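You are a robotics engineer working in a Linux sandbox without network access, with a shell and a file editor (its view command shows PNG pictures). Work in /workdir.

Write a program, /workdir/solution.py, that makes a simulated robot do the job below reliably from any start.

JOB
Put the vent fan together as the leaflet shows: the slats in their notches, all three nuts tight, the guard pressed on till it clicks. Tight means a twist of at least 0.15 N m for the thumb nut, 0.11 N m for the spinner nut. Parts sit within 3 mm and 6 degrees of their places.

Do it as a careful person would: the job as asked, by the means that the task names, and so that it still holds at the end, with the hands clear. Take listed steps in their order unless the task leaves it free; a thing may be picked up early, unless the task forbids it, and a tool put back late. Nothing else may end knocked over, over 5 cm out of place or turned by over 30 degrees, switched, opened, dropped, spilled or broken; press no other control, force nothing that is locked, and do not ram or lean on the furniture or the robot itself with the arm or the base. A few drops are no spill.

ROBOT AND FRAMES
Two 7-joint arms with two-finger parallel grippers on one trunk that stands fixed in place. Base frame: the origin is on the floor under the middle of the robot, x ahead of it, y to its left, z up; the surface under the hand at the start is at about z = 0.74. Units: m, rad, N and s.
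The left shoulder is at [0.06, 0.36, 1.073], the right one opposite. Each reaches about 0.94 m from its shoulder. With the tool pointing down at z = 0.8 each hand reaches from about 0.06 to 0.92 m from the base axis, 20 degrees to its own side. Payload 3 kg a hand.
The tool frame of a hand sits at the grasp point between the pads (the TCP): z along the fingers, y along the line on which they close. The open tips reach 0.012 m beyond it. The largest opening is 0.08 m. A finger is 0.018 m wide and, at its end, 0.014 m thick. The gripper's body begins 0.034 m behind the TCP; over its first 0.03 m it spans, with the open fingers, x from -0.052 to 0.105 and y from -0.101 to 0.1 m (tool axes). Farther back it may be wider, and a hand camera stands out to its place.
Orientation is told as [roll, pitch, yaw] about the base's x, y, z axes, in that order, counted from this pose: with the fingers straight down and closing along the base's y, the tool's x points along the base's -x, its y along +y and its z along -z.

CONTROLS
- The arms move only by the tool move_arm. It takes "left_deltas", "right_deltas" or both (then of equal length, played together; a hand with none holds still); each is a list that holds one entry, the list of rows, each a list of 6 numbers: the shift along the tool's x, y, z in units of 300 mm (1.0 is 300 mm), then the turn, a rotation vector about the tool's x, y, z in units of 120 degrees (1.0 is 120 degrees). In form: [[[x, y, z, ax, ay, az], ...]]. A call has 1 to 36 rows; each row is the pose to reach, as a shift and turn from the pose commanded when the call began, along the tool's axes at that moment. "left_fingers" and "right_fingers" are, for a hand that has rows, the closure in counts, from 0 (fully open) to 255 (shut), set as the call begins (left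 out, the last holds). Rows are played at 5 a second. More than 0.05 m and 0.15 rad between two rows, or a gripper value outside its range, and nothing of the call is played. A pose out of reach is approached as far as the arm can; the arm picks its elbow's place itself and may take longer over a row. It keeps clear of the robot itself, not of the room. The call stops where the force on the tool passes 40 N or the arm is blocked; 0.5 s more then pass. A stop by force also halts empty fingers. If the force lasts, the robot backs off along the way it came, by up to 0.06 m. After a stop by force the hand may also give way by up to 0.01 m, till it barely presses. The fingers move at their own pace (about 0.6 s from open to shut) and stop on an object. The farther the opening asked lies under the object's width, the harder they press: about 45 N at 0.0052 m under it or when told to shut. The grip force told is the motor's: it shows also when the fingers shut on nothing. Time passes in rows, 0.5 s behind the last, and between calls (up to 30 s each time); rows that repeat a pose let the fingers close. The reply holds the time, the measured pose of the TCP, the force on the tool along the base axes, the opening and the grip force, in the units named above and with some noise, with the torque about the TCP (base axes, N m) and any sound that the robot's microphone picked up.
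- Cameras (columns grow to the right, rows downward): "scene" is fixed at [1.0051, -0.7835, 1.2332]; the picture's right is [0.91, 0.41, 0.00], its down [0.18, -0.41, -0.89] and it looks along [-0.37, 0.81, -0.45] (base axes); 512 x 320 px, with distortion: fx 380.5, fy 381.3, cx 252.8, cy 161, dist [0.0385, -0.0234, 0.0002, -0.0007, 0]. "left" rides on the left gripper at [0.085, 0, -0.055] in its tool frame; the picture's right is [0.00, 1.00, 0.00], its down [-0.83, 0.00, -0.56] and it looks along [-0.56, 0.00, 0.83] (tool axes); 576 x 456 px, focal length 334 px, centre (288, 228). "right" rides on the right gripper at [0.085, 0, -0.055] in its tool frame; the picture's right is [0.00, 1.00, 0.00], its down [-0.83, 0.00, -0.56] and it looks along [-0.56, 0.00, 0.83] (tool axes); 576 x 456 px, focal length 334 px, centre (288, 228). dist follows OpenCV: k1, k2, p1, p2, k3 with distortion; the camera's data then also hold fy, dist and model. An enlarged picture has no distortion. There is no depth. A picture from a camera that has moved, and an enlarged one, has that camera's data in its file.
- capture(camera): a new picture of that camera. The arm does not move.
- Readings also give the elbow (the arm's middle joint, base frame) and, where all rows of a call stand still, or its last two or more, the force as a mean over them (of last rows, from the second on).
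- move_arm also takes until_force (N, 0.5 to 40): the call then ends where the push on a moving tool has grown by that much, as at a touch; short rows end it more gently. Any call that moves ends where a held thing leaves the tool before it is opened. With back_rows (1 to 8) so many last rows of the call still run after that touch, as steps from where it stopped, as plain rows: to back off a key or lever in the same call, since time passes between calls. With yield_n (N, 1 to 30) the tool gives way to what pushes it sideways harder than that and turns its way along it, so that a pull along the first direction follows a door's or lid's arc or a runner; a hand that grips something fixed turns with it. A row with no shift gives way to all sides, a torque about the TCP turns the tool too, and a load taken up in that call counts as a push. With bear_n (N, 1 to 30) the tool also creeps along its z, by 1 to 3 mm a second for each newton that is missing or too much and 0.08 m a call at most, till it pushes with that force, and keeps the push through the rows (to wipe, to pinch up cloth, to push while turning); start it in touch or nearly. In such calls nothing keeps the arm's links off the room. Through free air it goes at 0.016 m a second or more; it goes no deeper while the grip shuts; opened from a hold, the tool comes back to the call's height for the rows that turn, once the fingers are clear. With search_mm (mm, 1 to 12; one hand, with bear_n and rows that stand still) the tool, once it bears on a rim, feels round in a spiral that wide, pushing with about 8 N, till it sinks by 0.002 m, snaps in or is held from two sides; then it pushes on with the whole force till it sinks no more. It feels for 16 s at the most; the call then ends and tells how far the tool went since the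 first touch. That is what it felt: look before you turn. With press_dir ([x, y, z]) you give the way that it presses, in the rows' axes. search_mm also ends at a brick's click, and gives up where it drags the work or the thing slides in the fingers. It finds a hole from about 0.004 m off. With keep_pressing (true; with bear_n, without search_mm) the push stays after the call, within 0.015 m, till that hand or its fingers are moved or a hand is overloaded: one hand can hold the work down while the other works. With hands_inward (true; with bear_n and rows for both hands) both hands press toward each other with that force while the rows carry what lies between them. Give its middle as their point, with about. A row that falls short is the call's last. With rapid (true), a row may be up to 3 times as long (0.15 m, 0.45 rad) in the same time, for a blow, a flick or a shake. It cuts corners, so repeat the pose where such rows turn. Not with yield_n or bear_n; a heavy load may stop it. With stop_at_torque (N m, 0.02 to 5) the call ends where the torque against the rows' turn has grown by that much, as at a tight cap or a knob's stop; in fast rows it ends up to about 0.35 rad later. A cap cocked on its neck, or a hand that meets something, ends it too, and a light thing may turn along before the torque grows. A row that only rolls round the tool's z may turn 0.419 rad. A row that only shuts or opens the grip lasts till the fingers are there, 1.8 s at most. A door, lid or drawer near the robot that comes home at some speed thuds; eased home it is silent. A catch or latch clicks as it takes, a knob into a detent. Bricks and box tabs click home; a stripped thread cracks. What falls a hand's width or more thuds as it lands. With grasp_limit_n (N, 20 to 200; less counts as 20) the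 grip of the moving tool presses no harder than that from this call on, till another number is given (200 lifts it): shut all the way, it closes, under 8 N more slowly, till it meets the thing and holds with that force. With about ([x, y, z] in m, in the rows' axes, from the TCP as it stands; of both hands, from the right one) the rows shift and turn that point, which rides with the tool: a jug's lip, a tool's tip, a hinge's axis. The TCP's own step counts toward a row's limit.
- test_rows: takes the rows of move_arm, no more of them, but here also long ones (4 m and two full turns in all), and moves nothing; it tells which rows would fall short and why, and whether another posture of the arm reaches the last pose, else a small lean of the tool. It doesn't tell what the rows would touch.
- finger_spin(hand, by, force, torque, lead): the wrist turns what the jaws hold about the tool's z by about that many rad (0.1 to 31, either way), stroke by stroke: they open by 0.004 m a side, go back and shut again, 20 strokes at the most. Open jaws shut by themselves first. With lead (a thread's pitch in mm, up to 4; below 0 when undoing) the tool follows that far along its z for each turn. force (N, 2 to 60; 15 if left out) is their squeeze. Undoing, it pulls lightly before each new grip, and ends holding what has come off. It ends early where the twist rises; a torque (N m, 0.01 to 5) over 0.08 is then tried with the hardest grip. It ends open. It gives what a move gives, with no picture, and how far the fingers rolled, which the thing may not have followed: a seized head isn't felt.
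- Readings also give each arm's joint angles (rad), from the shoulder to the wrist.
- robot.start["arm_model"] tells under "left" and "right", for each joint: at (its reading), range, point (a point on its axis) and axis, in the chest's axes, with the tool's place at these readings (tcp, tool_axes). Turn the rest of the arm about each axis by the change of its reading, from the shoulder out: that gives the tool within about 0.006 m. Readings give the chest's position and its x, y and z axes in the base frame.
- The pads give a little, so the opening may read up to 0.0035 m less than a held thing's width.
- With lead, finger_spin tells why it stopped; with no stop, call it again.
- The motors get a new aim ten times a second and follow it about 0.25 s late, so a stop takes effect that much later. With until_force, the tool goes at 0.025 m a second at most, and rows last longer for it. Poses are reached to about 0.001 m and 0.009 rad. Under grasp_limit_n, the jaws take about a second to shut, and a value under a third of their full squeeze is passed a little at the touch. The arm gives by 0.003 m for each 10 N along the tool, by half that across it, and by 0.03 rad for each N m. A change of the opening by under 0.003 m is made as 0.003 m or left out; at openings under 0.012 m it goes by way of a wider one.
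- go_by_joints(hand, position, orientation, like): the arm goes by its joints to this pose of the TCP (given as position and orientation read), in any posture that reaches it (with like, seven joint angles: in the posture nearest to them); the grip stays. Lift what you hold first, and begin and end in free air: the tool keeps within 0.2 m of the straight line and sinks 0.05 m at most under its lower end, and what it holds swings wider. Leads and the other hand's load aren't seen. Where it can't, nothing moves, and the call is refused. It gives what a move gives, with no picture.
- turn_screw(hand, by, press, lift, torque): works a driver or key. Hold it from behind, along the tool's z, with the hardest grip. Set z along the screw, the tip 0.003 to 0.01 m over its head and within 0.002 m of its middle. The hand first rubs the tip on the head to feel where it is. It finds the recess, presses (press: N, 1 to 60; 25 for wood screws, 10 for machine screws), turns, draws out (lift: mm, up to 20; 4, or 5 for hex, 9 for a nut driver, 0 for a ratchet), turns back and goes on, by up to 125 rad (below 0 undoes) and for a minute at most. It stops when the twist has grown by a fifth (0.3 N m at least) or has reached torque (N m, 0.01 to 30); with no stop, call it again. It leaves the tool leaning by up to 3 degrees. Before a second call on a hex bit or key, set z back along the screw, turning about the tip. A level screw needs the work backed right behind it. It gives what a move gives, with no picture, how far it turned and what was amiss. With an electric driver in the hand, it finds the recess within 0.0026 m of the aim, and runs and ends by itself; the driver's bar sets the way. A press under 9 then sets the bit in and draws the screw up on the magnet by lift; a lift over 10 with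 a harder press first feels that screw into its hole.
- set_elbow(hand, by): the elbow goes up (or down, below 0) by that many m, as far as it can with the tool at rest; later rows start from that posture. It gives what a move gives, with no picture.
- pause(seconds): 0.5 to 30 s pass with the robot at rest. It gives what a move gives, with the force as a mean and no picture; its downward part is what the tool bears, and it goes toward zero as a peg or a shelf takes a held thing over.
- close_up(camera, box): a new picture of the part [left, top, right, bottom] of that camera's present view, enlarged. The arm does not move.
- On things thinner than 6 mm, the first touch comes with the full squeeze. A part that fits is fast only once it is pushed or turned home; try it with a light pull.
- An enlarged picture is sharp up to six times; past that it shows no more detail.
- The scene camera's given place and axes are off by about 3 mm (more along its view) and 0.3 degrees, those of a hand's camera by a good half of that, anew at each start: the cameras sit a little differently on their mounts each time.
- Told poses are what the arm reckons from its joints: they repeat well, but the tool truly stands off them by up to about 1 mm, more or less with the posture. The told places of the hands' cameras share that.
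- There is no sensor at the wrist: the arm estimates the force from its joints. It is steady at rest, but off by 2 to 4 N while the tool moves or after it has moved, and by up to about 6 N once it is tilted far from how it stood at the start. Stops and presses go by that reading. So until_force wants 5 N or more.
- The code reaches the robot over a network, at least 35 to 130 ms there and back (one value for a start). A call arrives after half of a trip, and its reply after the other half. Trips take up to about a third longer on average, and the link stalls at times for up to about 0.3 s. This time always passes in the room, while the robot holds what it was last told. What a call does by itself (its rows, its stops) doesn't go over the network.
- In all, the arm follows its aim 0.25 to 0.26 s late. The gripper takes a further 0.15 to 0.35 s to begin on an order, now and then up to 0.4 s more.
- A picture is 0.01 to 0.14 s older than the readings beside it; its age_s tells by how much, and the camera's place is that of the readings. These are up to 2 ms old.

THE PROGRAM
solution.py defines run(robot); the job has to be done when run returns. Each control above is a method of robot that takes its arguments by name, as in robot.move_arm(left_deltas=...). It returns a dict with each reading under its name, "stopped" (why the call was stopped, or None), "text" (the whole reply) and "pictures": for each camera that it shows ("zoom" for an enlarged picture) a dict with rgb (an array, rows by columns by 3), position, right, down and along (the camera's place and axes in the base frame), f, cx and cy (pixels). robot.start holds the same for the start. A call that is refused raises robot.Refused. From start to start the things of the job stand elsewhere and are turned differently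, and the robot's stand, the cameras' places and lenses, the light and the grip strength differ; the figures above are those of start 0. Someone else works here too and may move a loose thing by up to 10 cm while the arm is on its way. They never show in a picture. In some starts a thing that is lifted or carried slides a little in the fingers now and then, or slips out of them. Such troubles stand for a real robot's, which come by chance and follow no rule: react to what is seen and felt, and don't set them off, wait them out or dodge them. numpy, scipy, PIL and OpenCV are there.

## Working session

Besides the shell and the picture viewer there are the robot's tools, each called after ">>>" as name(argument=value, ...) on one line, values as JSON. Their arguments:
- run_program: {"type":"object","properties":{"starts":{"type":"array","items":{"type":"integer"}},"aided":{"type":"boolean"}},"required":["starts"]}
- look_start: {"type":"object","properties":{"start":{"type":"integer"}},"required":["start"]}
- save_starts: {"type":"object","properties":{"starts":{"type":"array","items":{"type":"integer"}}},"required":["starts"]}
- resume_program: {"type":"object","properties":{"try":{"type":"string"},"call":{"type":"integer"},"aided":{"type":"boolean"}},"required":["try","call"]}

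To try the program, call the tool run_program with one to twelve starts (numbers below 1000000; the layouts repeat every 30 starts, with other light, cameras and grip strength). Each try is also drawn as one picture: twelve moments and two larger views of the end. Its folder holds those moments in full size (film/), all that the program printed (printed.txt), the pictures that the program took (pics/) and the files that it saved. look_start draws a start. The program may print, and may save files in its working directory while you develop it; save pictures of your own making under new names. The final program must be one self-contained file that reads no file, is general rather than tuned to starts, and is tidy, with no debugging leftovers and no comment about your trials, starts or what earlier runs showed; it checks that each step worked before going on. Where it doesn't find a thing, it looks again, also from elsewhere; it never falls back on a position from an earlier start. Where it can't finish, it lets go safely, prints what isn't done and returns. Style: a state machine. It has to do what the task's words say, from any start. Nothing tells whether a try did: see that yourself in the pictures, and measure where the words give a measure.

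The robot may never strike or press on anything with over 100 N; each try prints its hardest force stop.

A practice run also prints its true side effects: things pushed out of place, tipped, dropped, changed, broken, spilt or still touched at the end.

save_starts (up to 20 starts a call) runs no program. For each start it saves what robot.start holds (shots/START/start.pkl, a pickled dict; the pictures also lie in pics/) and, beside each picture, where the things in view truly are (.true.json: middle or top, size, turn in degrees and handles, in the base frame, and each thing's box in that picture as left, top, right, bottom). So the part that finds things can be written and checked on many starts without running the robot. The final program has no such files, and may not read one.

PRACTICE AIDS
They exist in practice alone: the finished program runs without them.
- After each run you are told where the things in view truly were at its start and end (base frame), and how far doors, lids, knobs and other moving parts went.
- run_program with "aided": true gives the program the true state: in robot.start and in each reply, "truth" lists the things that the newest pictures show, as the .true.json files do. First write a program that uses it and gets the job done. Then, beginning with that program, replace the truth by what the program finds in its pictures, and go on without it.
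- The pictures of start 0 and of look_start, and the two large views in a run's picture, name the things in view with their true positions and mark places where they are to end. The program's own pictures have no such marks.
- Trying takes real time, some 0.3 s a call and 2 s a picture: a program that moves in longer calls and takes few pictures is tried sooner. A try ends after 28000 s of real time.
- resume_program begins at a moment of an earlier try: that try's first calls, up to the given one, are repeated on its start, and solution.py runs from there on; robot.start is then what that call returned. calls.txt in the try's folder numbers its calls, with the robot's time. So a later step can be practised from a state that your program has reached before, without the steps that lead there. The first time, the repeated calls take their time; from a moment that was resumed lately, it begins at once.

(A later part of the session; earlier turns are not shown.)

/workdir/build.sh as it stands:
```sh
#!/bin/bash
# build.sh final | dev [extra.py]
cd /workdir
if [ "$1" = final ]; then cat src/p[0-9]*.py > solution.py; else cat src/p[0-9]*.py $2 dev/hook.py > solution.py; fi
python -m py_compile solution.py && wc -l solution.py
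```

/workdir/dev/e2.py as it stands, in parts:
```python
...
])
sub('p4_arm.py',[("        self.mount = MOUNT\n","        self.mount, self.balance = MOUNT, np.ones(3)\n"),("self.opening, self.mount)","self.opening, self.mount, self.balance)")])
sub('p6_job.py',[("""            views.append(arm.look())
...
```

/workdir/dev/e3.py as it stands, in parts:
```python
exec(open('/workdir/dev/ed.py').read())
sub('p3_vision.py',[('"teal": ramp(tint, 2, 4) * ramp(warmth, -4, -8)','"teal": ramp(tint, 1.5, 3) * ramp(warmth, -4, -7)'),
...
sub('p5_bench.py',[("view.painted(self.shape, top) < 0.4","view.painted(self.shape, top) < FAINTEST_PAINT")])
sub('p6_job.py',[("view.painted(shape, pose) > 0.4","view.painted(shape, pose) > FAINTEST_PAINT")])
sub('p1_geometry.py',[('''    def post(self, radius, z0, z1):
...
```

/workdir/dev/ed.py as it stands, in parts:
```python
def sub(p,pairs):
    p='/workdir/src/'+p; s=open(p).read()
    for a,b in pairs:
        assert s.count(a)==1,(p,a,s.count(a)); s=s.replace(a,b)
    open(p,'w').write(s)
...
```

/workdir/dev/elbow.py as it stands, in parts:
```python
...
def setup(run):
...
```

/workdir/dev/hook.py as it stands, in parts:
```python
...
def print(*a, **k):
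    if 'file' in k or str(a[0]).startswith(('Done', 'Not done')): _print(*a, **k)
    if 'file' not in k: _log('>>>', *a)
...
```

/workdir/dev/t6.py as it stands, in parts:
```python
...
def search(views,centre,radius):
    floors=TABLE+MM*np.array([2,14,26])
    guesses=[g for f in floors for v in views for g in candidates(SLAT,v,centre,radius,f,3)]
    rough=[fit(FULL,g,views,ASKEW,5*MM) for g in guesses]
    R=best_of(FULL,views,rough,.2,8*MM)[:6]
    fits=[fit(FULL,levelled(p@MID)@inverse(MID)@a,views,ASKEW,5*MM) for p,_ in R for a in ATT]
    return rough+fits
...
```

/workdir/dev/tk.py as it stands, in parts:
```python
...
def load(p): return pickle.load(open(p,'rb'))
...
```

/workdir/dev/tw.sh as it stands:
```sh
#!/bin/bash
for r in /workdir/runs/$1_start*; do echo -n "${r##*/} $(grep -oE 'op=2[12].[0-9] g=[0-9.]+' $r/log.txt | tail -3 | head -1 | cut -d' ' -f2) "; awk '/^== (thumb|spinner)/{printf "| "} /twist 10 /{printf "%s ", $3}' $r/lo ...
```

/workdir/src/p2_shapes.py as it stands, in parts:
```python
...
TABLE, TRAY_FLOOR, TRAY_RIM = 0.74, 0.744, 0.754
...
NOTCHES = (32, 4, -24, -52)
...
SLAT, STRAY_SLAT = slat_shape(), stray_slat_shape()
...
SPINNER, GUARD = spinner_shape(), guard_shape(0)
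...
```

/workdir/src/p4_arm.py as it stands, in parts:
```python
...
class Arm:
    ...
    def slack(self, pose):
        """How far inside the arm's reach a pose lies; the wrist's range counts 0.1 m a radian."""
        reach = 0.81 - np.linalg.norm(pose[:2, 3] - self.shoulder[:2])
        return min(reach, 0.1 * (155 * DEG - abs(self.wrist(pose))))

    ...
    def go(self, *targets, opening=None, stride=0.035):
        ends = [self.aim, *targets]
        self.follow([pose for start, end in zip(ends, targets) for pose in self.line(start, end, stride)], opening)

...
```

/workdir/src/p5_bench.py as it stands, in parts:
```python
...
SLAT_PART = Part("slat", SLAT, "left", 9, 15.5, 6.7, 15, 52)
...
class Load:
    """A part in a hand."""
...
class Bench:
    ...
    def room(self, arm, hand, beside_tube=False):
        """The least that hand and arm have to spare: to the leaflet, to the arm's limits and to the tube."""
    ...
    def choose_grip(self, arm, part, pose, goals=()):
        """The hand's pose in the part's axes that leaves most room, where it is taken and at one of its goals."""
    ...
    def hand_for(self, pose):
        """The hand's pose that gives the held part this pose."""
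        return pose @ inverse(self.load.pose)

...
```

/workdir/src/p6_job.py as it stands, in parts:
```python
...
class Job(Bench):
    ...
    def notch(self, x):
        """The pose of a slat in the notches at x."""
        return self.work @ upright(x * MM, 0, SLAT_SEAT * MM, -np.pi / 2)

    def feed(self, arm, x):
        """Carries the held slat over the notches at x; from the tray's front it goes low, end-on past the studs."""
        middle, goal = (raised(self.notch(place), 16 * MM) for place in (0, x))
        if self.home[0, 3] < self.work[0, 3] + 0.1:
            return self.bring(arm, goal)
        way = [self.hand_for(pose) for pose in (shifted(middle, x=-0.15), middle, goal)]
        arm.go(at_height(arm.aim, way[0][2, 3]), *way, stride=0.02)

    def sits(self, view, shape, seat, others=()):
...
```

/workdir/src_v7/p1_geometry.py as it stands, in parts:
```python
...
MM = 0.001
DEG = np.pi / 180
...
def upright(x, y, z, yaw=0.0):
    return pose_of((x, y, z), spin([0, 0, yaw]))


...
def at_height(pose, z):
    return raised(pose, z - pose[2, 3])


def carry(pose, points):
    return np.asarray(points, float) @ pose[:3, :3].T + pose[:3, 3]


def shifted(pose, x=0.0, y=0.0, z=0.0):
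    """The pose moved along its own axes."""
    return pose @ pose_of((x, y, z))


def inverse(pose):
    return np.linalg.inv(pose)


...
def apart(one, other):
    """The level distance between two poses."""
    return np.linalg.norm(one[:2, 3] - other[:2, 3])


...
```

>>> run_program(starts=[79,109,72,73,100,102,103,80])

```text
start 79: the program ran to its end; ended at 1176 s after 768 calls; force stops 0; side effects: none; picture: runs/047_start79/film.png
truly, at the start (base frame, m): louvre frame middle [0.735, 0.1, 0.755], turned 85.0 degrees; louvre slat middle [0.815, 0.254, 0.749], turned 179.0 degrees; louvre slat middle [0.816, 0.309, 0.749], turned 179.0 degrees; louvre slat middle [0.816, 0.364, 0.749], turned 179.0 degrees; louvre slat middle [0.817, 0.419, 0.749], turned 179.0 degrees; motor housing middle [0.686, -0.202, 0.78], turned 92.0 degrees; fan wheel middle [0.669, 0.407, 0.755], turned 89.0 degrees; thumb nut middle [0.821, -0.272, 0.752], turned 92.0 degrees; thumb nut middle [0.819, -0.202, 0.752], turned 92.0 degrees; spinner nut middle [0.816, -0.127, 0.753], turned 92.0 degrees; finger guard middle [0.667, 0.279, 0.765], turned 89.0 degrees; fan leaflet middle [0.461, 0.085, 0.873], turned 91.0 degrees; slat tray middle [0.748, 0.338, 0.747], turned 89.0 degrees
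truly, at the end (base frame, m): louvre frame middle [0.705, 0.061, 0.755], turned -160.0 degrees; louvre slat middle [0.69, 0.1, 0.751], turned -161.0 degrees; louvre slat middle [0.699, 0.073, 0.751], turned -161.0 degrees; louvre slat middle [0.709, 0.047, 0.751], turned -160.0 degrees; louvre slat middle [0.719, 0.021, 0.751], turned -161.0 degrees; motor housing middle [0.705, 0.062, 0.792], turned -160.0 degrees; fan wheel middle [0.705, 0.062, 0.807], turned 66.0 degrees; thumb nut middle [0.665, -0.023, 0.768], turned 72.0 degrees; thumb nut middle [0.745, 0.145, 0.768], turned -109.0 degrees; spinner nut middle [0.705, 0.062, 0.827], turned 149.0 degrees; finger guard middle [0.705, 0.062, 0.835], turned 89.0 degrees; slat tray middle [0.748, 0.338, 0.747], turned 89.0 degrees; fan housing tray middle [0.734, -0.2, 0.747], turned 92.0 degrees; fan leaflet middle [0.461, 0.085, 0.873], turned 91.0 degrees
Done.

start 109: the program ran to its end; ended at 1091 s after 712 calls; force stops 0; side effects: none; picture: runs/047_start109/film.png
truly, at the start (base frame, m): louvre frame middle [0.735, 0.1, 0.755], turned 85.0 degrees; louvre slat middle [0.815, 0.254, 0.749], turned 179.0 degrees; louvre slat middle [0.816, 0.309, 0.749], turned 179.0 degrees; louvre slat middle [0.816, 0.364, 0.749], turned 179.0 degrees; louvre slat middle [0.817, 0.419, 0.749], turned 179.0 degrees; motor housing middle [0.686, -0.202, 0.78], turned 92.0 degrees; fan wheel middle [0.669, 0.407, 0.755], turned 89.0 degrees; thumb nut middle [0.821, -0.272, 0.752], turned 92.0 degrees; thumb nut middle [0.819, -0.202, 0.752], turned 92.0 degrees; spinner nut middle [0.816, -0.127, 0.753], turned 92.0 degrees; finger guard middle [0.667, 0.279, 0.765], turned 89.0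 degrees; fan leaflet middle [0.461, 0.085, 0.873], turned 91.0 degrees; slat tray middle [0.748, 0.338, 0.747], turned 89.0 degrees; fan housing tray middle [0.734, -0.2, 0.747], turned 92.0 degrees
truly, at the end (base frame, m): louvre frame middle [0.699, 0.064, 0.755], turned -151.0 degrees; louvre slat middle [0.678, 0.099, 0.751], turned -150.0 degrees; louvre slat middle [0.692, 0.075, 0.751], turned -150.0 degrees; louvre slat middle [0.706, 0.05, 0.751], turned -151.0 degrees; louvre slat middle [0.72, 0.026, 0.751], turned -150.0 degrees; motor housing middle [0.699, 0.064, 0.792], turned -151.0 degrees; fan wheel middle [0.699, 0.064, 0.807], turned 75.0 degrees; thumb nut middle [0.674, -0.026, 0.768], turned 83.0 degrees; thumb nut middle [0.724, 0.153, 0.768], turned -96.0 degrees; spinner nut middle [0.699, 0.064, 0.827], turned 159.0 degrees; finger guard middle [0.699, 0.064, 0.835], turned 89.0 degrees; slat tray middle [0.748, 0.338, 0.747], turned 89.0 degrees; fan housing tray middle [0.734, -0.2, 0.747], turned 92.0 degrees; fan leaflet middle [0.461, 0.085, 0.873], turned 91.0 degrees
Done.

start 72: the program ran to its end; ended at 1020 s after 696 calls; force stops 0; side effects: none; picture: runs/047_start72/film.png
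truly, at the start (base frame, m): louvre frame middle [0.735, -0.021, 0.755], turned 96.0 degrees; louvre slat middle [0.827, 0.163, 0.749], turned 180.0 degrees; louvre slat middle [0.827, 0.218, 0.749], turned 180.0 degrees; louvre slat middle [0.827, 0.273, 0.749], turned 180.0 degrees; louvre slat middle [0.827, 0.328, 0.749], turned 180.0 degrees; motor housing middle [0.69, -0.297, 0.78], turned 90.0 degrees; fan wheel middle [0.679, 0.315, 0.755], turned 90.0 degrees; thumb nut middle [0.823, -0.372, 0.752], turned 90.0 degrees; thumb nut middle [0.823, -0.302, 0.752], turned 90.0 degrees; spinner nut middle [0.823, -0.227, 0.753], turned 90.0 degrees; finger guard middle [0.679, 0.187, 0.765], turned 90.0 degrees; fan leaflet middle [0.467, -0.058, 0.873], turned 91.0 degrees; fan housing tray middle [0.738, -0.297, 0.747], turned 90.0 degrees; slat tray middle [0.759, 0.246, 0.747], turned 90.0 degrees
truly, at the end (base frame, m): louvre frame middle [0.706, -0.029, 0.755], turned -165.0 degrees; louvre slat middle [0.695, 0.011, 0.751], turned -165.0 degrees; louvre slat middle [0.702, -0.016, 0.751], turned -165.0 degrees; louvre slat middle [0.709, -0.043, 0.751], turned -165.0 degrees; louvre slat middle [0.717, -0.07, 0.751], turned -165.0 degrees; motor housing middle [0.706, -0.029, 0.792], turned -164.0 degrees; fan wheel middle [0.705, -0.029, 0.807], turned 63.0 degrees; thumb nut middle [0.66, -0.111, 0.768], turned 68.0 degrees; thumb nut middle [0.752, 0.052, 0.768], turned -114.0 degrees; spinner nut middle [0.706, -0.029, 0.827], turned 140.0 degrees; finger guard middle [0.706, -0.029, 0.835], turned 90.0 degrees; fan housing tray middle [0.738, -0.297, 0.747], turned 90.0 degrees; slat tray middle [0.759, 0.246, 0.747], turned 90.0 degrees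; fan leaflet middle [0.467, -0.058, 0.873], turned 91.0 degrees
Done.

start 73: the program ran to its end; ended at 1304 s after 824 calls; force stops 0; side effects: none; picture: runs/047_start73/film.png
truly, at the start (base frame, m): louvre frame middle [0.685, -0.075, 0.755], turned 84.0 degrees; louvre slat middle [0.832, 0.174, 0.749], turned -176.0 degrees; louvre slat middle [0.828, 0.229, 0.749], turned -176.0 degrees; louvre slat middle [0.824, 0.283, 0.749], turned -176.0 degrees; louvre slat middle [0.82, 0.338, 0.749], turned -176.0 degrees; motor housing middle [0.679, -0.319, 0.78], turned 91.0 degrees; fan wheel middle [0.674, 0.313, 0.755], turned 94.0 degrees; thumb nut middle [0.814, -0.391, 0.752], turned 91.0 degrees; thumb nut middle [0.812, -0.321, 0.752], turned 91.0 degrees; spinner nut middle [0.811, -0.246, 0.753], turned 91.0 degrees; finger guard middle [0.683, 0.185, 0.765], turned 94.0 degrees; fan leaflet middle [0.461, -0.022, 0.873], turned 90.0 degrees; slat tray middle [0.758, 0.251, 0.747], turned 94.0 degrees; fan housing tray middle [0.727, -0.317, 0.747], turned 91.0 degrees
truly, at the end (base frame, m): louvre frame middle [0.7, -0.04, 0.755], turned -149.0 degrees; louvre slat middle [0.678, -0.004, 0.751], turned -149.0 degrees; louvre slat middle [0.693, -0.028, 0.751], turned -150.0 degrees; louvre slat middle [0.707, -0.053, 0.751], turned -149.0 degrees; louvre slat middle [0.722, -0.076, 0.751], turned -149.0 degrees; motor housing middle [0.7, -0.038, 0.792], turned -149.0 degrees; fan wheel middle [0.7, -0.038, 0.807], turned 80.0 degrees; thumb nut middle [0.677, -0.13, 0.768], turned 77.0 degrees; thumb nut middle [0.723, 0.051, 0.768], turned -103.0 degrees; spinner nut middle [0.7, -0.038, 0.827], turned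 157.0 degrees; finger guard middle [0.7, -0.038, 0.835], turned 95.0 degrees; fan housing tray middle [0.727, -0.318, 0.747], turned 91.0 degrees; slat tray middle [0.758, 0.251, 0.747], turned 94.0 degrees
Done.

start 100: the program ran to its end; ended at 1029 s after 696 calls; force stops 0; side effects: none; picture: runs/047_start100/film.png
truly, at the start (base frame, m): louvre frame middle [0.76, 0.07, 0.755], turned 90.0 degrees; louvre slat middle [0.809, 0.238, 0.749], turned 175.0 degrees; louvre slat middle [0.814, 0.293, 0.749], turned 175.0 degrees; louvre slat middle [0.818, 0.348, 0.749], turned 175.0 degrees; louvre slat middle [0.823, 0.402, 0.749], turned 175.0 degrees; motor housing middle [0.684, -0.212, 0.78], turned 87.0 degrees; fan wheel middle [0.674, 0.4, 0.755], turned 85.0 degrees; thumb nut middle [0.813, -0.294, 0.752], turned 87.0 degrees; thumb nut middle [0.817, -0.224, 0.752], turned 87.0 degrees; spinner nut middle [0.821, -0.149, 0.753], turned 87.0 degrees; finger guard middle [0.663, 0.273, 0.765], turned 85.0 degrees; fan leaflet middle [0.463, 0.061, 0.873], turned 92.0 degrees; slat tray middle [0.748, 0.326, 0.747], turned 85.0 degrees
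truly, at the end (base frame, m): louvre frame middle [0.7, 0.052, 0.755], turned -155.0 degrees; louvre slat middle [0.681, 0.089, 0.751], turned -154.0 degrees; louvre slat middle [0.693, 0.064, 0.751], turned -154.0 degrees; louvre slat middle [0.706, 0.039, 0.751], turned -154.0 degrees; louvre slat middle [0.718, 0.013, 0.751], turned -154.0 degrees; motor housing middle [0.701, 0.052, 0.792], turned -154.0 degrees; fan wheel middle [0.701, 0.052, 0.807], turned 67.0 degrees; thumb nut middle [0.669, -0.036, 0.768], turned 74.0 degrees; thumb nut middle [0.731, 0.14, 0.768], turned -114.0 degrees; spinner nut middle [0.701, 0.052, 0.827], turned 145.0 degrees; finger guard middle [0.701, 0.052, 0.835], turned 85.0 degrees; slat tray middle [0.748, 0.326, 0.747], turned 85.0 degrees; fan housing tray middle [0.732, -0.214, 0.747], turned 87.0 degrees; fan leaflet middle [0.463, 0.061, 0.873], turned 92.0 degrees
Done.

start 102: the program ran to its end; ended at 1089 s after 720 calls; force stops 0; side effects: none; picture: runs/047_start102/film.png
truly, at the start (base frame, m): louvre frame middle [0.735, -0.021, 0.755], turned 96.0 degrees; louvre slat middle [0.827, 0.163, 0.749], turned 180.0 degrees; louvre slat middle [0.827, 0.218, 0.749], turned 180.0 degrees; louvre slat middle [0.827, 0.273, 0.749], turned 180.0 degrees; louvre slat middle [0.827, 0.328, 0.749], turned 180.0 degrees; motor housing middle [0.69, -0.297, 0.78], turned 90.0 degrees; fan wheel middle [0.679, 0.315, 0.755], turned 90.0 degrees; thumb nut middle [0.823, -0.372, 0.752], turned 90.0 degrees; thumb nut middle [0.823, -0.302, 0.752], turned 90.0 degrees; spinner nut middle [0.823, -0.227, 0.753], turned 90.0 degrees; finger guard middle [0.679, 0.187, 0.765], turned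 90.0 degrees; fan housing tray middle [0.738, -0.297, 0.747], turned 90.0 degrees; fan leaflet middle [0.467, -0.058, 0.873], turned 91.0 degrees; slat tray middle [0.759, 0.246, 0.747], turned 90.0 degrees
truly, at the end (base frame, m): louvre frame middle [0.706, -0.029, 0.755], turned -161.0 degrees; louvre slat middle [0.691, 0.01, 0.751], turned -161.0 degrees; louvre slat middle [0.7, -0.017, 0.751], turned -161.0 degrees; louvre slat middle [0.709, -0.043, 0.751], turned -161.0 degrees; louvre slat middle [0.719, -0.07, 0.751], turned -161.0 degrees; motor housing middle [0.706, -0.029, 0.792], turned -161.0 degrees; fan wheel middle [0.706, -0.029, 0.807], turned 66.0 degrees; thumb nut middle [0.665, -0.113, 0.768], turned 65.0 degrees; thumb nut middle [0.746, 0.055, 0.768], turned -107.0 degrees; spinner nut middle [0.706, -0.029, 0.827], turned 148.0 degrees; finger guard middle [0.706, -0.029, 0.835], turned 90.0 degrees; fan housing tray middle [0.738, -0.297, 0.747], turned 90.0 degrees; slat tray middle [0.759, 0.246, 0.747], turned 90.0 degrees; fan leaflet middle [0.467, -0.058, 0.873], turned 91.0 degrees
Done.

start 103: the program ran to its end; ended at 1091 s after 716 calls; force stops 0; side effects: none; picture: runs/047_start103/film.png
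truly, at the start (base frame, m): louvre frame middle [0.685, -0.075, 0.755], turned 84.0 degrees; louvre slat middle [0.832, 0.174, 0.749], turned -176.0 degrees; louvre slat middle [0.828, 0.229, 0.749], turned -176.0 degrees; louvre slat middle [0.824, 0.283, 0.749], turned -176.0 degrees; louvre slat middle [0.82, 0.338, 0.749], turned -176.0 degrees; motor housing middle [0.679, -0.319, 0.78], turned 91.0 degrees; fan wheel middle [0.674, 0.313, 0.755], turned 94.0 degrees; thumb nut middle [0.814, -0.391, 0.752], turned 91.0 degrees; thumb nut middle [0.812, -0.321, 0.752], turned 91.0 degrees; spinner nut middle [0.811, -0.246, 0.753], turned 91.0 degrees; finger guard middle [0.683, 0.185, 0.765], turned 94.0 degrees; fan leaflet middle [0.461, -0.022, 0.873], turned 90.0 degrees; slat tray middle [0.758, 0.251, 0.747], turned 94.0 degrees; fan housing tray middle [0.727, -0.317, 0.747], turned 91.0 degrees
truly, at the end (base frame, m): louvre frame middle [0.698, -0.042, 0.755], turned -150.0 degrees; louvre slat middle [0.677, -0.007, 0.751], turned -150.0 degrees; louvre slat middle [0.692, -0.031, 0.751], turned -150.0 degrees; louvre slat middle [0.719, -0.08, 0.751], turned -150.0 degrees; motor housing middle [0.698, -0.043, 0.792], turned -150.0 degrees; fan wheel middle [0.699, -0.043, 0.807], turned 80.0 degrees; thumb nut middle [0.674, -0.133, 0.768], turned 85.0 degrees; thumb nut middle [0.721, 0.048, 0.768], turned -104.0 degrees; spinner nut middle [0.698, -0.043, 0.827], turned 157.0 degrees; finger guard middle [0.698, -0.043, 0.835], turned 94.0 degrees; fan housing tray middle [0.727, -0.317, 0.747], turned 91.0 degrees; slat tray middle [0.758, 0.251, 0.747], turned 94.0 degrees
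Done.

start 80: the program ran to its end; ended at 1049 s after 739 calls; force stops 0; side effects: none; picture: runs/047_start80/film.png
truly, at the start (base frame, m): louvre frame middle [0.637, -0.078, 0.755], turned 87.0 degrees; louvre slat middle [0.777, 0.109, 0.749], turned -178.0 degrees; louvre slat middle [0.775, 0.164, 0.749], turned -178.0 degrees; louvre slat middle [0.772, 0.219, 0.749], turned -178.0 degrees; louvre slat middle [0.77, 0.274, 0.749], turned -178.0 degrees; motor housing middle [0.634, -0.351, 0.78], turned 90.0 degrees; fan wheel middle [0.623, 0.253, 0.755], turned 92.0 degrees; thumb nut middle [0.768, -0.425, 0.752], turned 90.0 degrees; thumb nut middle [0.767, -0.355, 0.752], turned 90.0 degrees; spinner nut middle [0.767, -0.28, 0.753], turned 90.0 degrees; finger guard middle [0.628, 0.125, 0.765], turned 92.0 degrees; fan leaflet middle [0.414, -0.061, 0.873], turned 92.0 degrees; fan housing tray middle [0.682, -0.351, 0.747], turned 90.0 degrees; slat tray middle [0.706, 0.189, 0.747], turned 92.0 degrees
truly, at the end (base frame, m): louvre frame middle [0.65, -0.089, 0.755], turned -143.0 degrees; louvre slat middle [0.624, -0.056, 0.751], turned -143.0 degrees; louvre slat middle [0.641, -0.079, 0.751], turned -143.0 degrees; louvre slat middle [0.675, -0.123, 0.751], turned -143.0 degrees; motor housing middle [0.65, -0.088, 0.792], turned -144.0 degrees; fan wheel middle [0.65, -0.088, 0.807], turned 88.0 degrees; thumb nut middle [0.636, -0.181, 0.768], turned 87.0 degrees; thumb nut middle [0.663, 0.003, 0.768], turned -161.0 degrees; spinner nut middle [0.65, -0.088, 0.827], turned 176.0 degrees; finger guard middle [0.65, -0.088, 0.835], turned 97.0 degrees; fan housing tray middle [0.682, -0.351, 0.747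], turned 90.0 degrees; slat tray middle [0.706, 0.189, 0.747], turned 92.0 degrees; fan leaflet middle [0.414, -0.061, 0.873], turned 92.0 degrees
Done.
```

```bash
cd /workdir; cp -r src src_v8; python dev/dig.py 047 | cut -c1-520; grep -c "leant\|hardest press" runs/047*/log.txt; dev/tw.sh 047 | cut -c1-200
```

```text
047_start72 Done.
047_start73 slats: left arm fell short x2 | slats: left arm was stopped: held thing left tool | housing: housing has slid in fingers | recover: right arm was stopped: held thing left tool | Done.
047_start79 slats: slat has moved | slats: left arm was stopped: held thing left tool | Done.
047_start80 slats: slat has slid in fingers | Done.
047_start100 Done.
047_start102 Done.
047_start103 Done.
047_start109 Done.
runs/047_start100/log.txt:0
runs/047_start102/log.txt:0
runs/047_start103/log.txt:1
runs/047_start109/log.txt:0
runs/047_start72/log.txt:0
runs/047_start73/log.txt:0
runs/047_start79/log.txt:0
runs/047_start80/log.txt:0
047_start100 g=37.0 | -0.05 0.08 -0.08 -0.07 0.22 0.32 0.22 0.31 | | 0.11 0.22 0.31 0.25 | 0.06 0.13 0.11 0.25 0.19 
047_start102 g=39.0 | -0.06 0.15 0.10 0.24 0.07 0.26 | | 0.05 0.15 0.20 0.37 0.21 0.17 0.47 | 0.07 0.16 0.16 0.22 0.21 
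047_start103 g=28.9 | 0.06 0.11 0.18 0.20 0.34 0.37 | | -0.08 0.08 0.05 0.09 0.07 0.22 0.40 0.19 0.43 | 0.12 0.11 0.14 0.20 0.30 
047_start109 g=32.7 | 0.11 0.42 0.39 | | 0.20 0.05 0.28 0.23 | 0.11 0.10 0.12 0.24 0.25 
047_start72 g=43.7 | 0.09 0.19 0.29 0.35 | | -0.12 0.26 0.41 | 0.14 0.16 0.25 0.19 
047_start73 g=37.0 | -0.06 0.21 0.38 0.18 0.36 | | -0.07 0.08 0.12 0.06 0.23 0.44 | 0.05 0.12 0.15 0.18 0.23 
047_start79 g=32.1 | 0.06 0.12 0.17 0.21 0.24 0.35 | | 0.10 0.20 0.24 0.33 | -0.05 0.07 0.12 0.14 0.24 0.11 0.25 
047_start80 g=42.7 | -0.20 0.15 0.08 0.21 0.24 0.46 | | -0.06 0.16 0.34 0.47 | 0.10 0.18 0.31 
```

```bash
cd /workdir && grep -n -B3 -A2 "leant\|hardest press" runs/047_start103/log.txt | cut -c1-240; echo ------; n=$(grep -n "fell short" runs/047_start73/log.txt | head -1 | cut -d: -f1); sed -n "$((n-22)),$((n+50))p" runs/047_start73/log.txt | cut -c1-200 | grep -v "PIC\|fit SLAT v=\[[0-9]*\] .* q=0\.[0-5]"
```

```text
79-#31 move_a L t=48.9 n=1 {'left_fingers': 255} p=[812.3, 163.3, 759.9] o=[0.0, 0.2, 4.5] F=[-1.0, -0.3, -0.6] Tz=-0.03 j=[0.188, 1.206, 0.12] w=72 op=7.0 g=29.2 
80-#32 PIC 13 {'camera': 'left'}
81-   fit SLAT v=[13] 832.0 164.7 744.7 0.0 0.2 4.0 q=0.99 moved=[-0.2 -0.2  0. ]
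82:#33 move_a L t=53.7 n=21  p=[812.4, 81.7, 776.2] o=[0.2, 0.1, -130.3] F=[-0.9, -0.2, -1.6] Tz=-0.08 j=[0.274, 1.48, 0.325] w=82 op=7.0 g=29.0 ['left hand out of reach, approached as far as the arm can: row 20 (row 20: the arm is stretche
83-#34 move_a L t=56.5 n=11  p=[732.1, -50.1, 776.2] o=[0.0, 0.0, -134.4] F=[-1.3, 0.6, -1.2] Tz=-0.13 j=[0.398, 1.246, 0.302] w=87 op=7.0 g=29.2 
84-#35 PIC 14 {'camera': 'left'}
------
   fit FRAME v=[9] 696.3 -39.4 739.5 0.0 -0.0 -44.8 q=1.00 moved=[ 0.6  0.2 -0.5]
#23 move_a L t=33.7 n=10  p=[707.9, 254.8, 1029.7] o=[0.0, 0.0, -0.2] F=[2.1, -0.9, -1.1] Tz=-0.07 j=[-0.017, 0.37, 0.206] w=50 op=33.7 g=0.0 
   find SLAT v=10 [822.0 330.8 744.0 0.0 0.0 4.5 q=1.00] [830.3 220.7 744.0 0.0 0.0 4.5 q=1.00] [826.0 275.8 744.0 0.0 0.0 4.5 q=1.00] [834.6 165.8 744.0 0.0 0.0 4.4 q=1.00] [856.2 167.5 744.0 -0.0 0.
   find SLAT v=10 [824.0 331.7 740.0 0.0 -0.0 4.5 q=1.00] [828.2 276.0 740.0 0.0 -0.0 4.5 q=1.00] [832.5 220.3 740.0 0.0 -0.0 4.5 q=0.99] [836.8 164.8 740.0 0.0 -0.0 4.4 q=0.99] [855.5 222.2 740.0 0.0
#25 move_a L t=37.2 n=8 {'left_fingers': 207} p=[814.4, 163.2, 874.1] o=[0.0, 0.0, 4.4] F=[0.7, -0.7, -1.0] Tz=0.17 j=[0.164, 1.005, 0.159] w=56 op=14.6 g=0.0 
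   fit SLAT v=[11] 834.0 165.8 744.1 0.0 -0.0 4.4 q=1.00 moved=[-0.6 -0.   0.1]
#27 move_a L t=43.6 n=28 {'until_force': 7} p=[814.6, 163.7, 774.7] o=[0.0, 0.0, 4.4] F=[0.2, -0.2, 0.6] Tz=0.03 j=[0.176, 1.18, 0.14] w=63 op=14.6 g=0.0 
   fit SLAT v=[12] 833.3 165.6 745.2 0.0 0.0 4.4 q=0.84 moved=[-0.6 -0.2  1.2]
   fit SLAT v=[11, 12] 833.5 165.6 745.1 0.0 0.0 4.4 q=0.92 moved=[-0.5 -0.1  1.1]
#29 move_a L t=44.9 n=2  p=[813.4, 163.5, 775.9] o=[0.0, 0.0, 4.4] F=[1.3, -0.2, -0.5] Tz=-0.05 j=[0.176, 1.173, 0.14] w=65 op=14.6 g=0.1 
#30 move_a L t=46.9 n=7 {'until_force': 7} p=[813.8, 163.9, 760.1] o=[0.0, 0.0, 4.4] F=[0.9, -0.2, -0.4] Tz=0.05 j=[0.178, 1.211, 0.136] w=67 op=14.6 g=0.1 
#31 move_a L t=47.9 n=1 {'left_fingers': 255} p=[813.9, 164.0, 760.2] o=[0.0, 0.0, 4.4] F=[0.9, -0.2, -0.3] Tz=0.05 j=[0.178, 1.211, 0.136] w=69 op=6.8 g=37.0 
   fit SLAT v=[13] 833.1 165.5 745.1 0.0 -0.0 4.2 q=0.96 moved=[-0.4 -0.   0. ]
#33 move_a L t=52.8 n=21  p=[812.9, 85.6, 776.3] o=[-0.1, 0.0, -127.5] F=[-0.7, -1.1, -0.5] Tz=0.01 j=[0.281, 1.447, 0.244] w=79 op=6.8 g=37.2 ['left hand out of reach, approached as far as the arm ca
>>> slats: the left arm fell short
== recover
#34 move_a L t=53.6 n=1 {'left_fingers': 255} p=[813.2, 85.7, 776.6] o=[0.0, 0.0, -127.4] F=[-0.6, -1.1, -0.4] Tz=0.01 j=[0.281, 1.445, 0.244] w=81 op=6.8 g=37.1 
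#35 move_a L t=58.6 n=21  p=[815.6, 165.3, 807.3] o=[-0.2, 0.0, 4.9] F=[2.0, 0.6, -0.8] Tz=0.05 j=[0.337, 1.117, -0.15] w=88 op=6.8 g=36.7 
#36 move_a L t=59.8 n=3  p=[815.5, 164.3, 778.5] o=[-0.2, 0.0, 4.9] F=[2.1, 0.8, -0.4] Tz=0.11 j=[0.333, 1.176, -0.145] w=91 op=6.8 g=37.5 
#37 move_a L t=62.5 n=9 {'until_force': 7} p=[816.0, 163.7, 760.4] o=[-0.2, 0.0, 4.5] F=[-0.4, 1.5, -0.8] Tz=0.12 j=[0.328, 1.222, -0.14] w=97 op=6.8 g=37.2 ["stopped in row 9 (left hand): the force o
#38 move_a L t=63.3 n=1  p=[815.7, 164.8, 760.1] o=[-0.2, 0.0, 4.5] F=[-0.1, 1.2, -0.7] Tz=0.1 j=[0.328, 1.218, -0.14] w=98 op=6.8 g=36.7 
#39 move_a L t=64.8 n=1 {'left_fingers': 207} p=[815.7, 164.9, 760.1] o=[-0.2, 0.0, 4.5] F=[-0.2, 1.2, -0.6] Tz=0.11 j=[0.328, 1.218, -0.14] w=101 op=15.0 g=0.0 
#40 move_a L t=67.0 n=8  p=[815.0, 164.1, 889.6] o=[-0.2, 0.0, 4.5] F=[1.1, 1.0, 0.4] Tz=0.03 j=[0.339, 0.984, -0.148] w=104 op=15.0 g=0.2 
== slats
#41 move_a L t=69.4 n=9  p=[645.9, -39.6, 979.4] o=[0.0, -0.4, 0.0] F=[1.4, -0.5, -0.6] Tz=-0.04 j=[0.675, 0.581, -0.096] w=106 op=15.0 g=0.2 
   fit FRAME v=[14] 696.3 -39.3 739.6 0.0 -0.0 -44.8 q=1.00 moved=[0.  0.  0.1]
#43 move_a L t=72.6 n=10  p=[707.7, 255.1, 1029.7] o=[0.1, 0.2, 0.0] F=[-0.3, 0.9, 0.2] Tz=0.06 j=[0.377, 0.375, -0.25] w=110 op=15.0 g=0.1 
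   find SLAT v=15 [836.0 167.0 744.0 0.0 0.0 4.5 q=1.00] [830.1 220.9 744.0 0.0 0.0 4.4 q=1.00] [825.9 275.9 744.0 0.0 0.0 4.4 q=1.00] [821.7 331.0 744.0 0.0 0.0 4.5 q=0.99] [856.2 168.6 744.0 -0.0 -0
   find SLAT v=15 [832.2 220.5 740.0 0.0 -0.0 4.4 q=1.00] [828.0 276.2 740.0 0.0 -0.0 4.4 q=1.00] [823.8 331.9 740.0 0.0 -0.0 4.5 q=1.00] [838.3 166.0 740.0 0.0 -0.0 4.5 q=0.99] [854.7 222.3 740.0 0.0
#45 move_a L t=76.1 n=8 {'left_fingers': 207} p=[816.1, 165.0, 874.1] o=[0.0, 0.0, 4.6] F=[0.6, 0.2, -0.9] Tz=0.1 j=[0.354, 1.012, -0.18] w=115 op=15.0 g=0.1 
   fit SLAT v=[16] 835.7 166.3 744.0 0.0 -0.0 4.5 q=1.00 moved=[-0.4 -0.7  0.1]
#47 move_a L t=82.5 n=28 {'until_force': 7} p=[815.8, 164.9, 774.9] o=[0.0, 0.0, 4.6] F=[-0.1, 0.2, -0.5] Tz=0.1 j=[0.34, 1.187, -0.157] w=122 op=15.0 g=0.0 
   fit SLAT v=[17] 834.8 166.2 745.2 0.0 0.0 4.4 q=0.98 moved=[-0.8 -0.1  1.1]
   fit SLAT v=[16, 17] 835.0 166.2 745.0 0.0 -0.0 4.4 q=0.93 moved=[-0.6 -0.1  1. ]
#49 move_a L t=83.8 n=2  p=[815.5, 165.2, 776.1] o=[0.0, 0.0, 4.6] F=[0.4, 0.4, -1.3] Tz=0.11 j=[0.34, 1.185, -0.159] w=124 op=15.0 g=0.0 
#50 move_a L t=85.8 n=7 {'until_force': 7} p=[814.8, 164.6, 760.6] o=[0.0, 0.0, 4.6] F=[0.7, 0.0, -0.5] Tz=0.04 j=[0.339, 1.215, -0.155] w=126 op=15.0 g=0.1 
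#51 move_a L t=86.8 n=1 {'left_fingers': 255} p=[814.8, 164.6, 760.6] o=[0.0, 0.0, 4.6] F=[0.7, 0.0, -0.6] Tz=0.04 j=[0.339, 1.215, -0.155] w=127 op=6.8 g=36.5 
   fit SLAT v=[18] 835.1 166.2 745.0 0.0 -0.0 4.4 q=0.94 moved=[0.1 0.  0. ]
#53 move_a L t=91.6 n=21  p=[813.7, 86.8, 776.6] o=[0.0, 0.1, -127.2] F=[-1.3, 0.4, 0.6] Tz=-0.02 j=[0.309, 1.442, 0.14] w=136 op=6.8 g=37.2 ['left hand out of reach, approached as far as the arm can:
>>> slats: the left arm fell short
== recover
#54 move_a L t=92.4 n=1 {'left_fingers': 255} p=[813.7, 86.8, 776.6] o=[0.0, 0.1, -127.1] F=[-1.3, 0.3, 0.6] Tz=-0.01 j=[0.309, 1.442, 0.14] w=137 op=6.8 g=36.7 
#55 move_a L t=97.3 n=21  p=[816.6, 165.1, 808.6] o=[0.0, -0.1, 4.4] F=[0.8, -0.3, -0.8] Tz=-0.02 j=[0.344, 1.122, -0.161] w=145 op=6.8 g=36.9 
#56 move_a L t=98.5 n=3  p=[815.3, 165.7, 779.5] o=[0.0, 0.0, 4.9] F=[-1.6, 1.8, -2.0] Tz=0.15 j=[0.339, 1.173, -0.157] w=148 op=6.8 g=37.2 
#57 move_a L t=100.8 n=9 {'until_force': 7} p=[816.8, 165.5, 762.9] o=[-0.1, -0.2, 4.8] F=[1.3, 0.1, 0.2] Tz=0.11 j=[0.333, 1.216, -0.152] w=153 op=6.8 g=37.3 ["stopped in row 8 (left hand): the force
#58 move_a L t=101.6 n=1  p=[815.5, 166.0, 762.9] o=[-0.1, -0.1, 4.8] F=[0.0, -1.0, -0.2] Tz=0.14 j=[0.333, 1.21, -0.152] w=156 op=6.8 g=37.3 
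#59 move_a L t=103.0 n=1 {'left_fingers': 207} p=[815.5, 166.0, 762.9] o=[-0.1, -0.1, 4.8] F=[0.0, -0.2, 0.3] Tz=0.14 j=[0.333, 1.21, -0.152] w=158 op=15.0 g=0.1 
#60 move_a L t=105.2 n=8  p=[815.9, 166.6, 889.1] o=[-0.1, -0.1, 4.8] F=[-0.4, 0.3, -0.8] Tz=0.09 j=[0.342, 0.986, -0.161] w=161 op=15.0 g=0.0 
== slats
#61 move_a L t=107.8 n=10  p=[645.9, -39.4, 979.9] o=[-0.1, 0.0, -0.1] F=[1.6, 1.2, -2.3] Tz=0.03 j=[0.679, 0.585, -0.105] w=164 op=15.0 g=0.1 
   fit FRAME v=[19] 696.1 -39.3 739.4 0.0 -0.0 -44.8 q=1.00 moved=[-0.2 -0.  -0.2]
```

```bash
cd /workdir && python - <<'E'
exec(open('dev/ed.py').read())
sub('p6_job.py',[('''        way = [self.hand_for(pose) for pose in (shifted(middle, x=-0.15), middle, goal)]
        arm.go(at_height(arm.aim, way[0][2, 3]), *way, stride=0.02)
''','''        entries = [self.hand_for(shifted(middle, x=-run_in)) for run_in in (0.15, 0.13, 0.11)]
        entry = max(entries, key=lambda hand: self.room(arm, hand))
        arm.go(at_height(arm.aim, entry[2, 3]), entry, self.hand_for(middle), self.hand_for(goal), stride=0.02)
''')])
sub('p4_arm.py',[('reach = 0.81 -','reach = 0.8 -')])
E
cat > dev/feedchk.py <<'E'
exec(open('/workdir/dev/elbow.py').read().split("if __name__")[0])
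# clearance of the carried slat to stud, guard and wheel, and the arm's room, along the feed
for run in sys.argv[1:]:
    job,L=setup(run); job.work=job.spot.copy(); arm=job.left
    slats=[upright(float(a)*MM,float(b)*MM,TRAY_FLOOR,float(c)*DEG) for a,b,c in re.findall(r'\[(\S+) (\S+) 744\.\d \S+ \S+ (\S+) q=(?:1|0\.9)',re.search(r'find SLAT.*',L)[0])][:4]
    g=re.search(r'fit GUARD v=\[\d+\] (\S+) (\S+)',L); guard=np.array([float(g[1]),float(g[2])])*MM
    slats.sort(key=lambda p:apart(p,job.work)); out=[]
    for k,(home,x) in enumerate(zip(slats,NOTCHES)):
        job.fellows=slats[k+1:]; job.home=home
        grip=job.choose_grip(arm,SLAT_PART,home,[job.notch(x)]); job.load=Load(SLAT_PART,inverse(grip)); arm.aim=home@grip
        P=[]
        arm.follow=lambda poses,o=None:P.extend(poses)
        job.feed(arm,x)
        pts=MM*np.array([(a,b,0) for a in np.linspace(-55,55,23) for b in (-4,22)]+[(-64,0,0),(64,0,0)])
        S=np.array([carry(h@job.load.pose,pts) for h in P]).reshape(-1,3)
        stud=min(np.linalg.norm(S[:,:2]-job.stud(s)[:2,3],axis=1).min() for s in (-1,1))-2.5*MM
        out.append((round(grip[0,3]*1e3),'room',round(min(job.room(arm,h) for h in P)*1e3),'stud',round(stud*1e3),'guard',round((np.linalg.norm(S[:,:2]-guard,axis=1).min()-0.06)*1e3)))
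    print(run,*[' '.join(map(str,o)) for o in out],sep=' | ')
E
python dev/feedchk.py 047_start103 047_start102 047_start100 047_start109 047_start80 046_start48 046_start151 046_start152 046_start46 046_start155 044_start128 045_start131
```

```text
047_start103 | -20 room 10 stud 14 guard 29 | 0 room 17 stud 39 guard 20 | 0 room 17 stud 37 guard 31 | 0 room 17 stud 12 guard 38
047_start102 | -10 room 14 stud 14 guard 28 | 0 room 18 stud 39 guard 24 | 0 room 18 stud 37 guard 40 | 0 room 18 stud 12 guard 49
047_start100 | 0 room 20 stud 14 guard 30 | 0 room 20 stud 39 guard 28 | 0 room 20 stud 37 guard 54 | 0 room 20 stud 12 guard 77
047_start109 | 0 room 20 stud 14 guard 29 | 0 room 20 stud 39 guard 28 | 0 room 20 stud 37 guard 53 | 0 room 20 stud 12 guard 73
047_start80 | 0 room 20 stud 14 guard 28 | 0 room 20 stud 39 guard 27 | 0 room 20 stud 37 guard 51 | 0 room 20 stud 12 guard 65
046_start48 | 0 room 20 stud 14 guard 30 | 0 room 20 stud 39 guard 28 | 0 room 20 stud 37 guard 55 | 0 room 20 stud 12 guard 79
046_start151 | 0 room 20 stud 14 guard 26 | 0 room 20 stud 21 guard 17
046_start152 | 0 room 20 stud 14 guard 30 | 0 room 20 stud 39 guard 28 | 0 room 20 stud 37 guard 54 | 0 room 20 stud 12 guard 76
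046_start46 | 0 room 20 stud 14 guard 30 | 0 room 20 stud 39 guard 28 | 0 room 20 stud 37 guard 55 | 0 room 20 stud 12 guard 73
046_start155 | 0 room 20 stud 14 guard 27 | 0 room 20 stud 39 guard 27 | 0 room 20 stud 37 guard 50 | 0 room 20 stud 12 guard 64Traceback (most recent call last):
  File "/workdir/dev/feedchk.py", line 6, in <module>
    g=re.search(r'fit GUARD v=\[\d+\] (\S+) (\S+)',L); guard=np.array([float(g[1]),float(g[2])])*MM
                                                                             ~^^^
TypeError: 'NoneType' object is not subscriptable
```

```bash
cd /workdir && ./build.sh dev
```

```text
1665 solution.py
```

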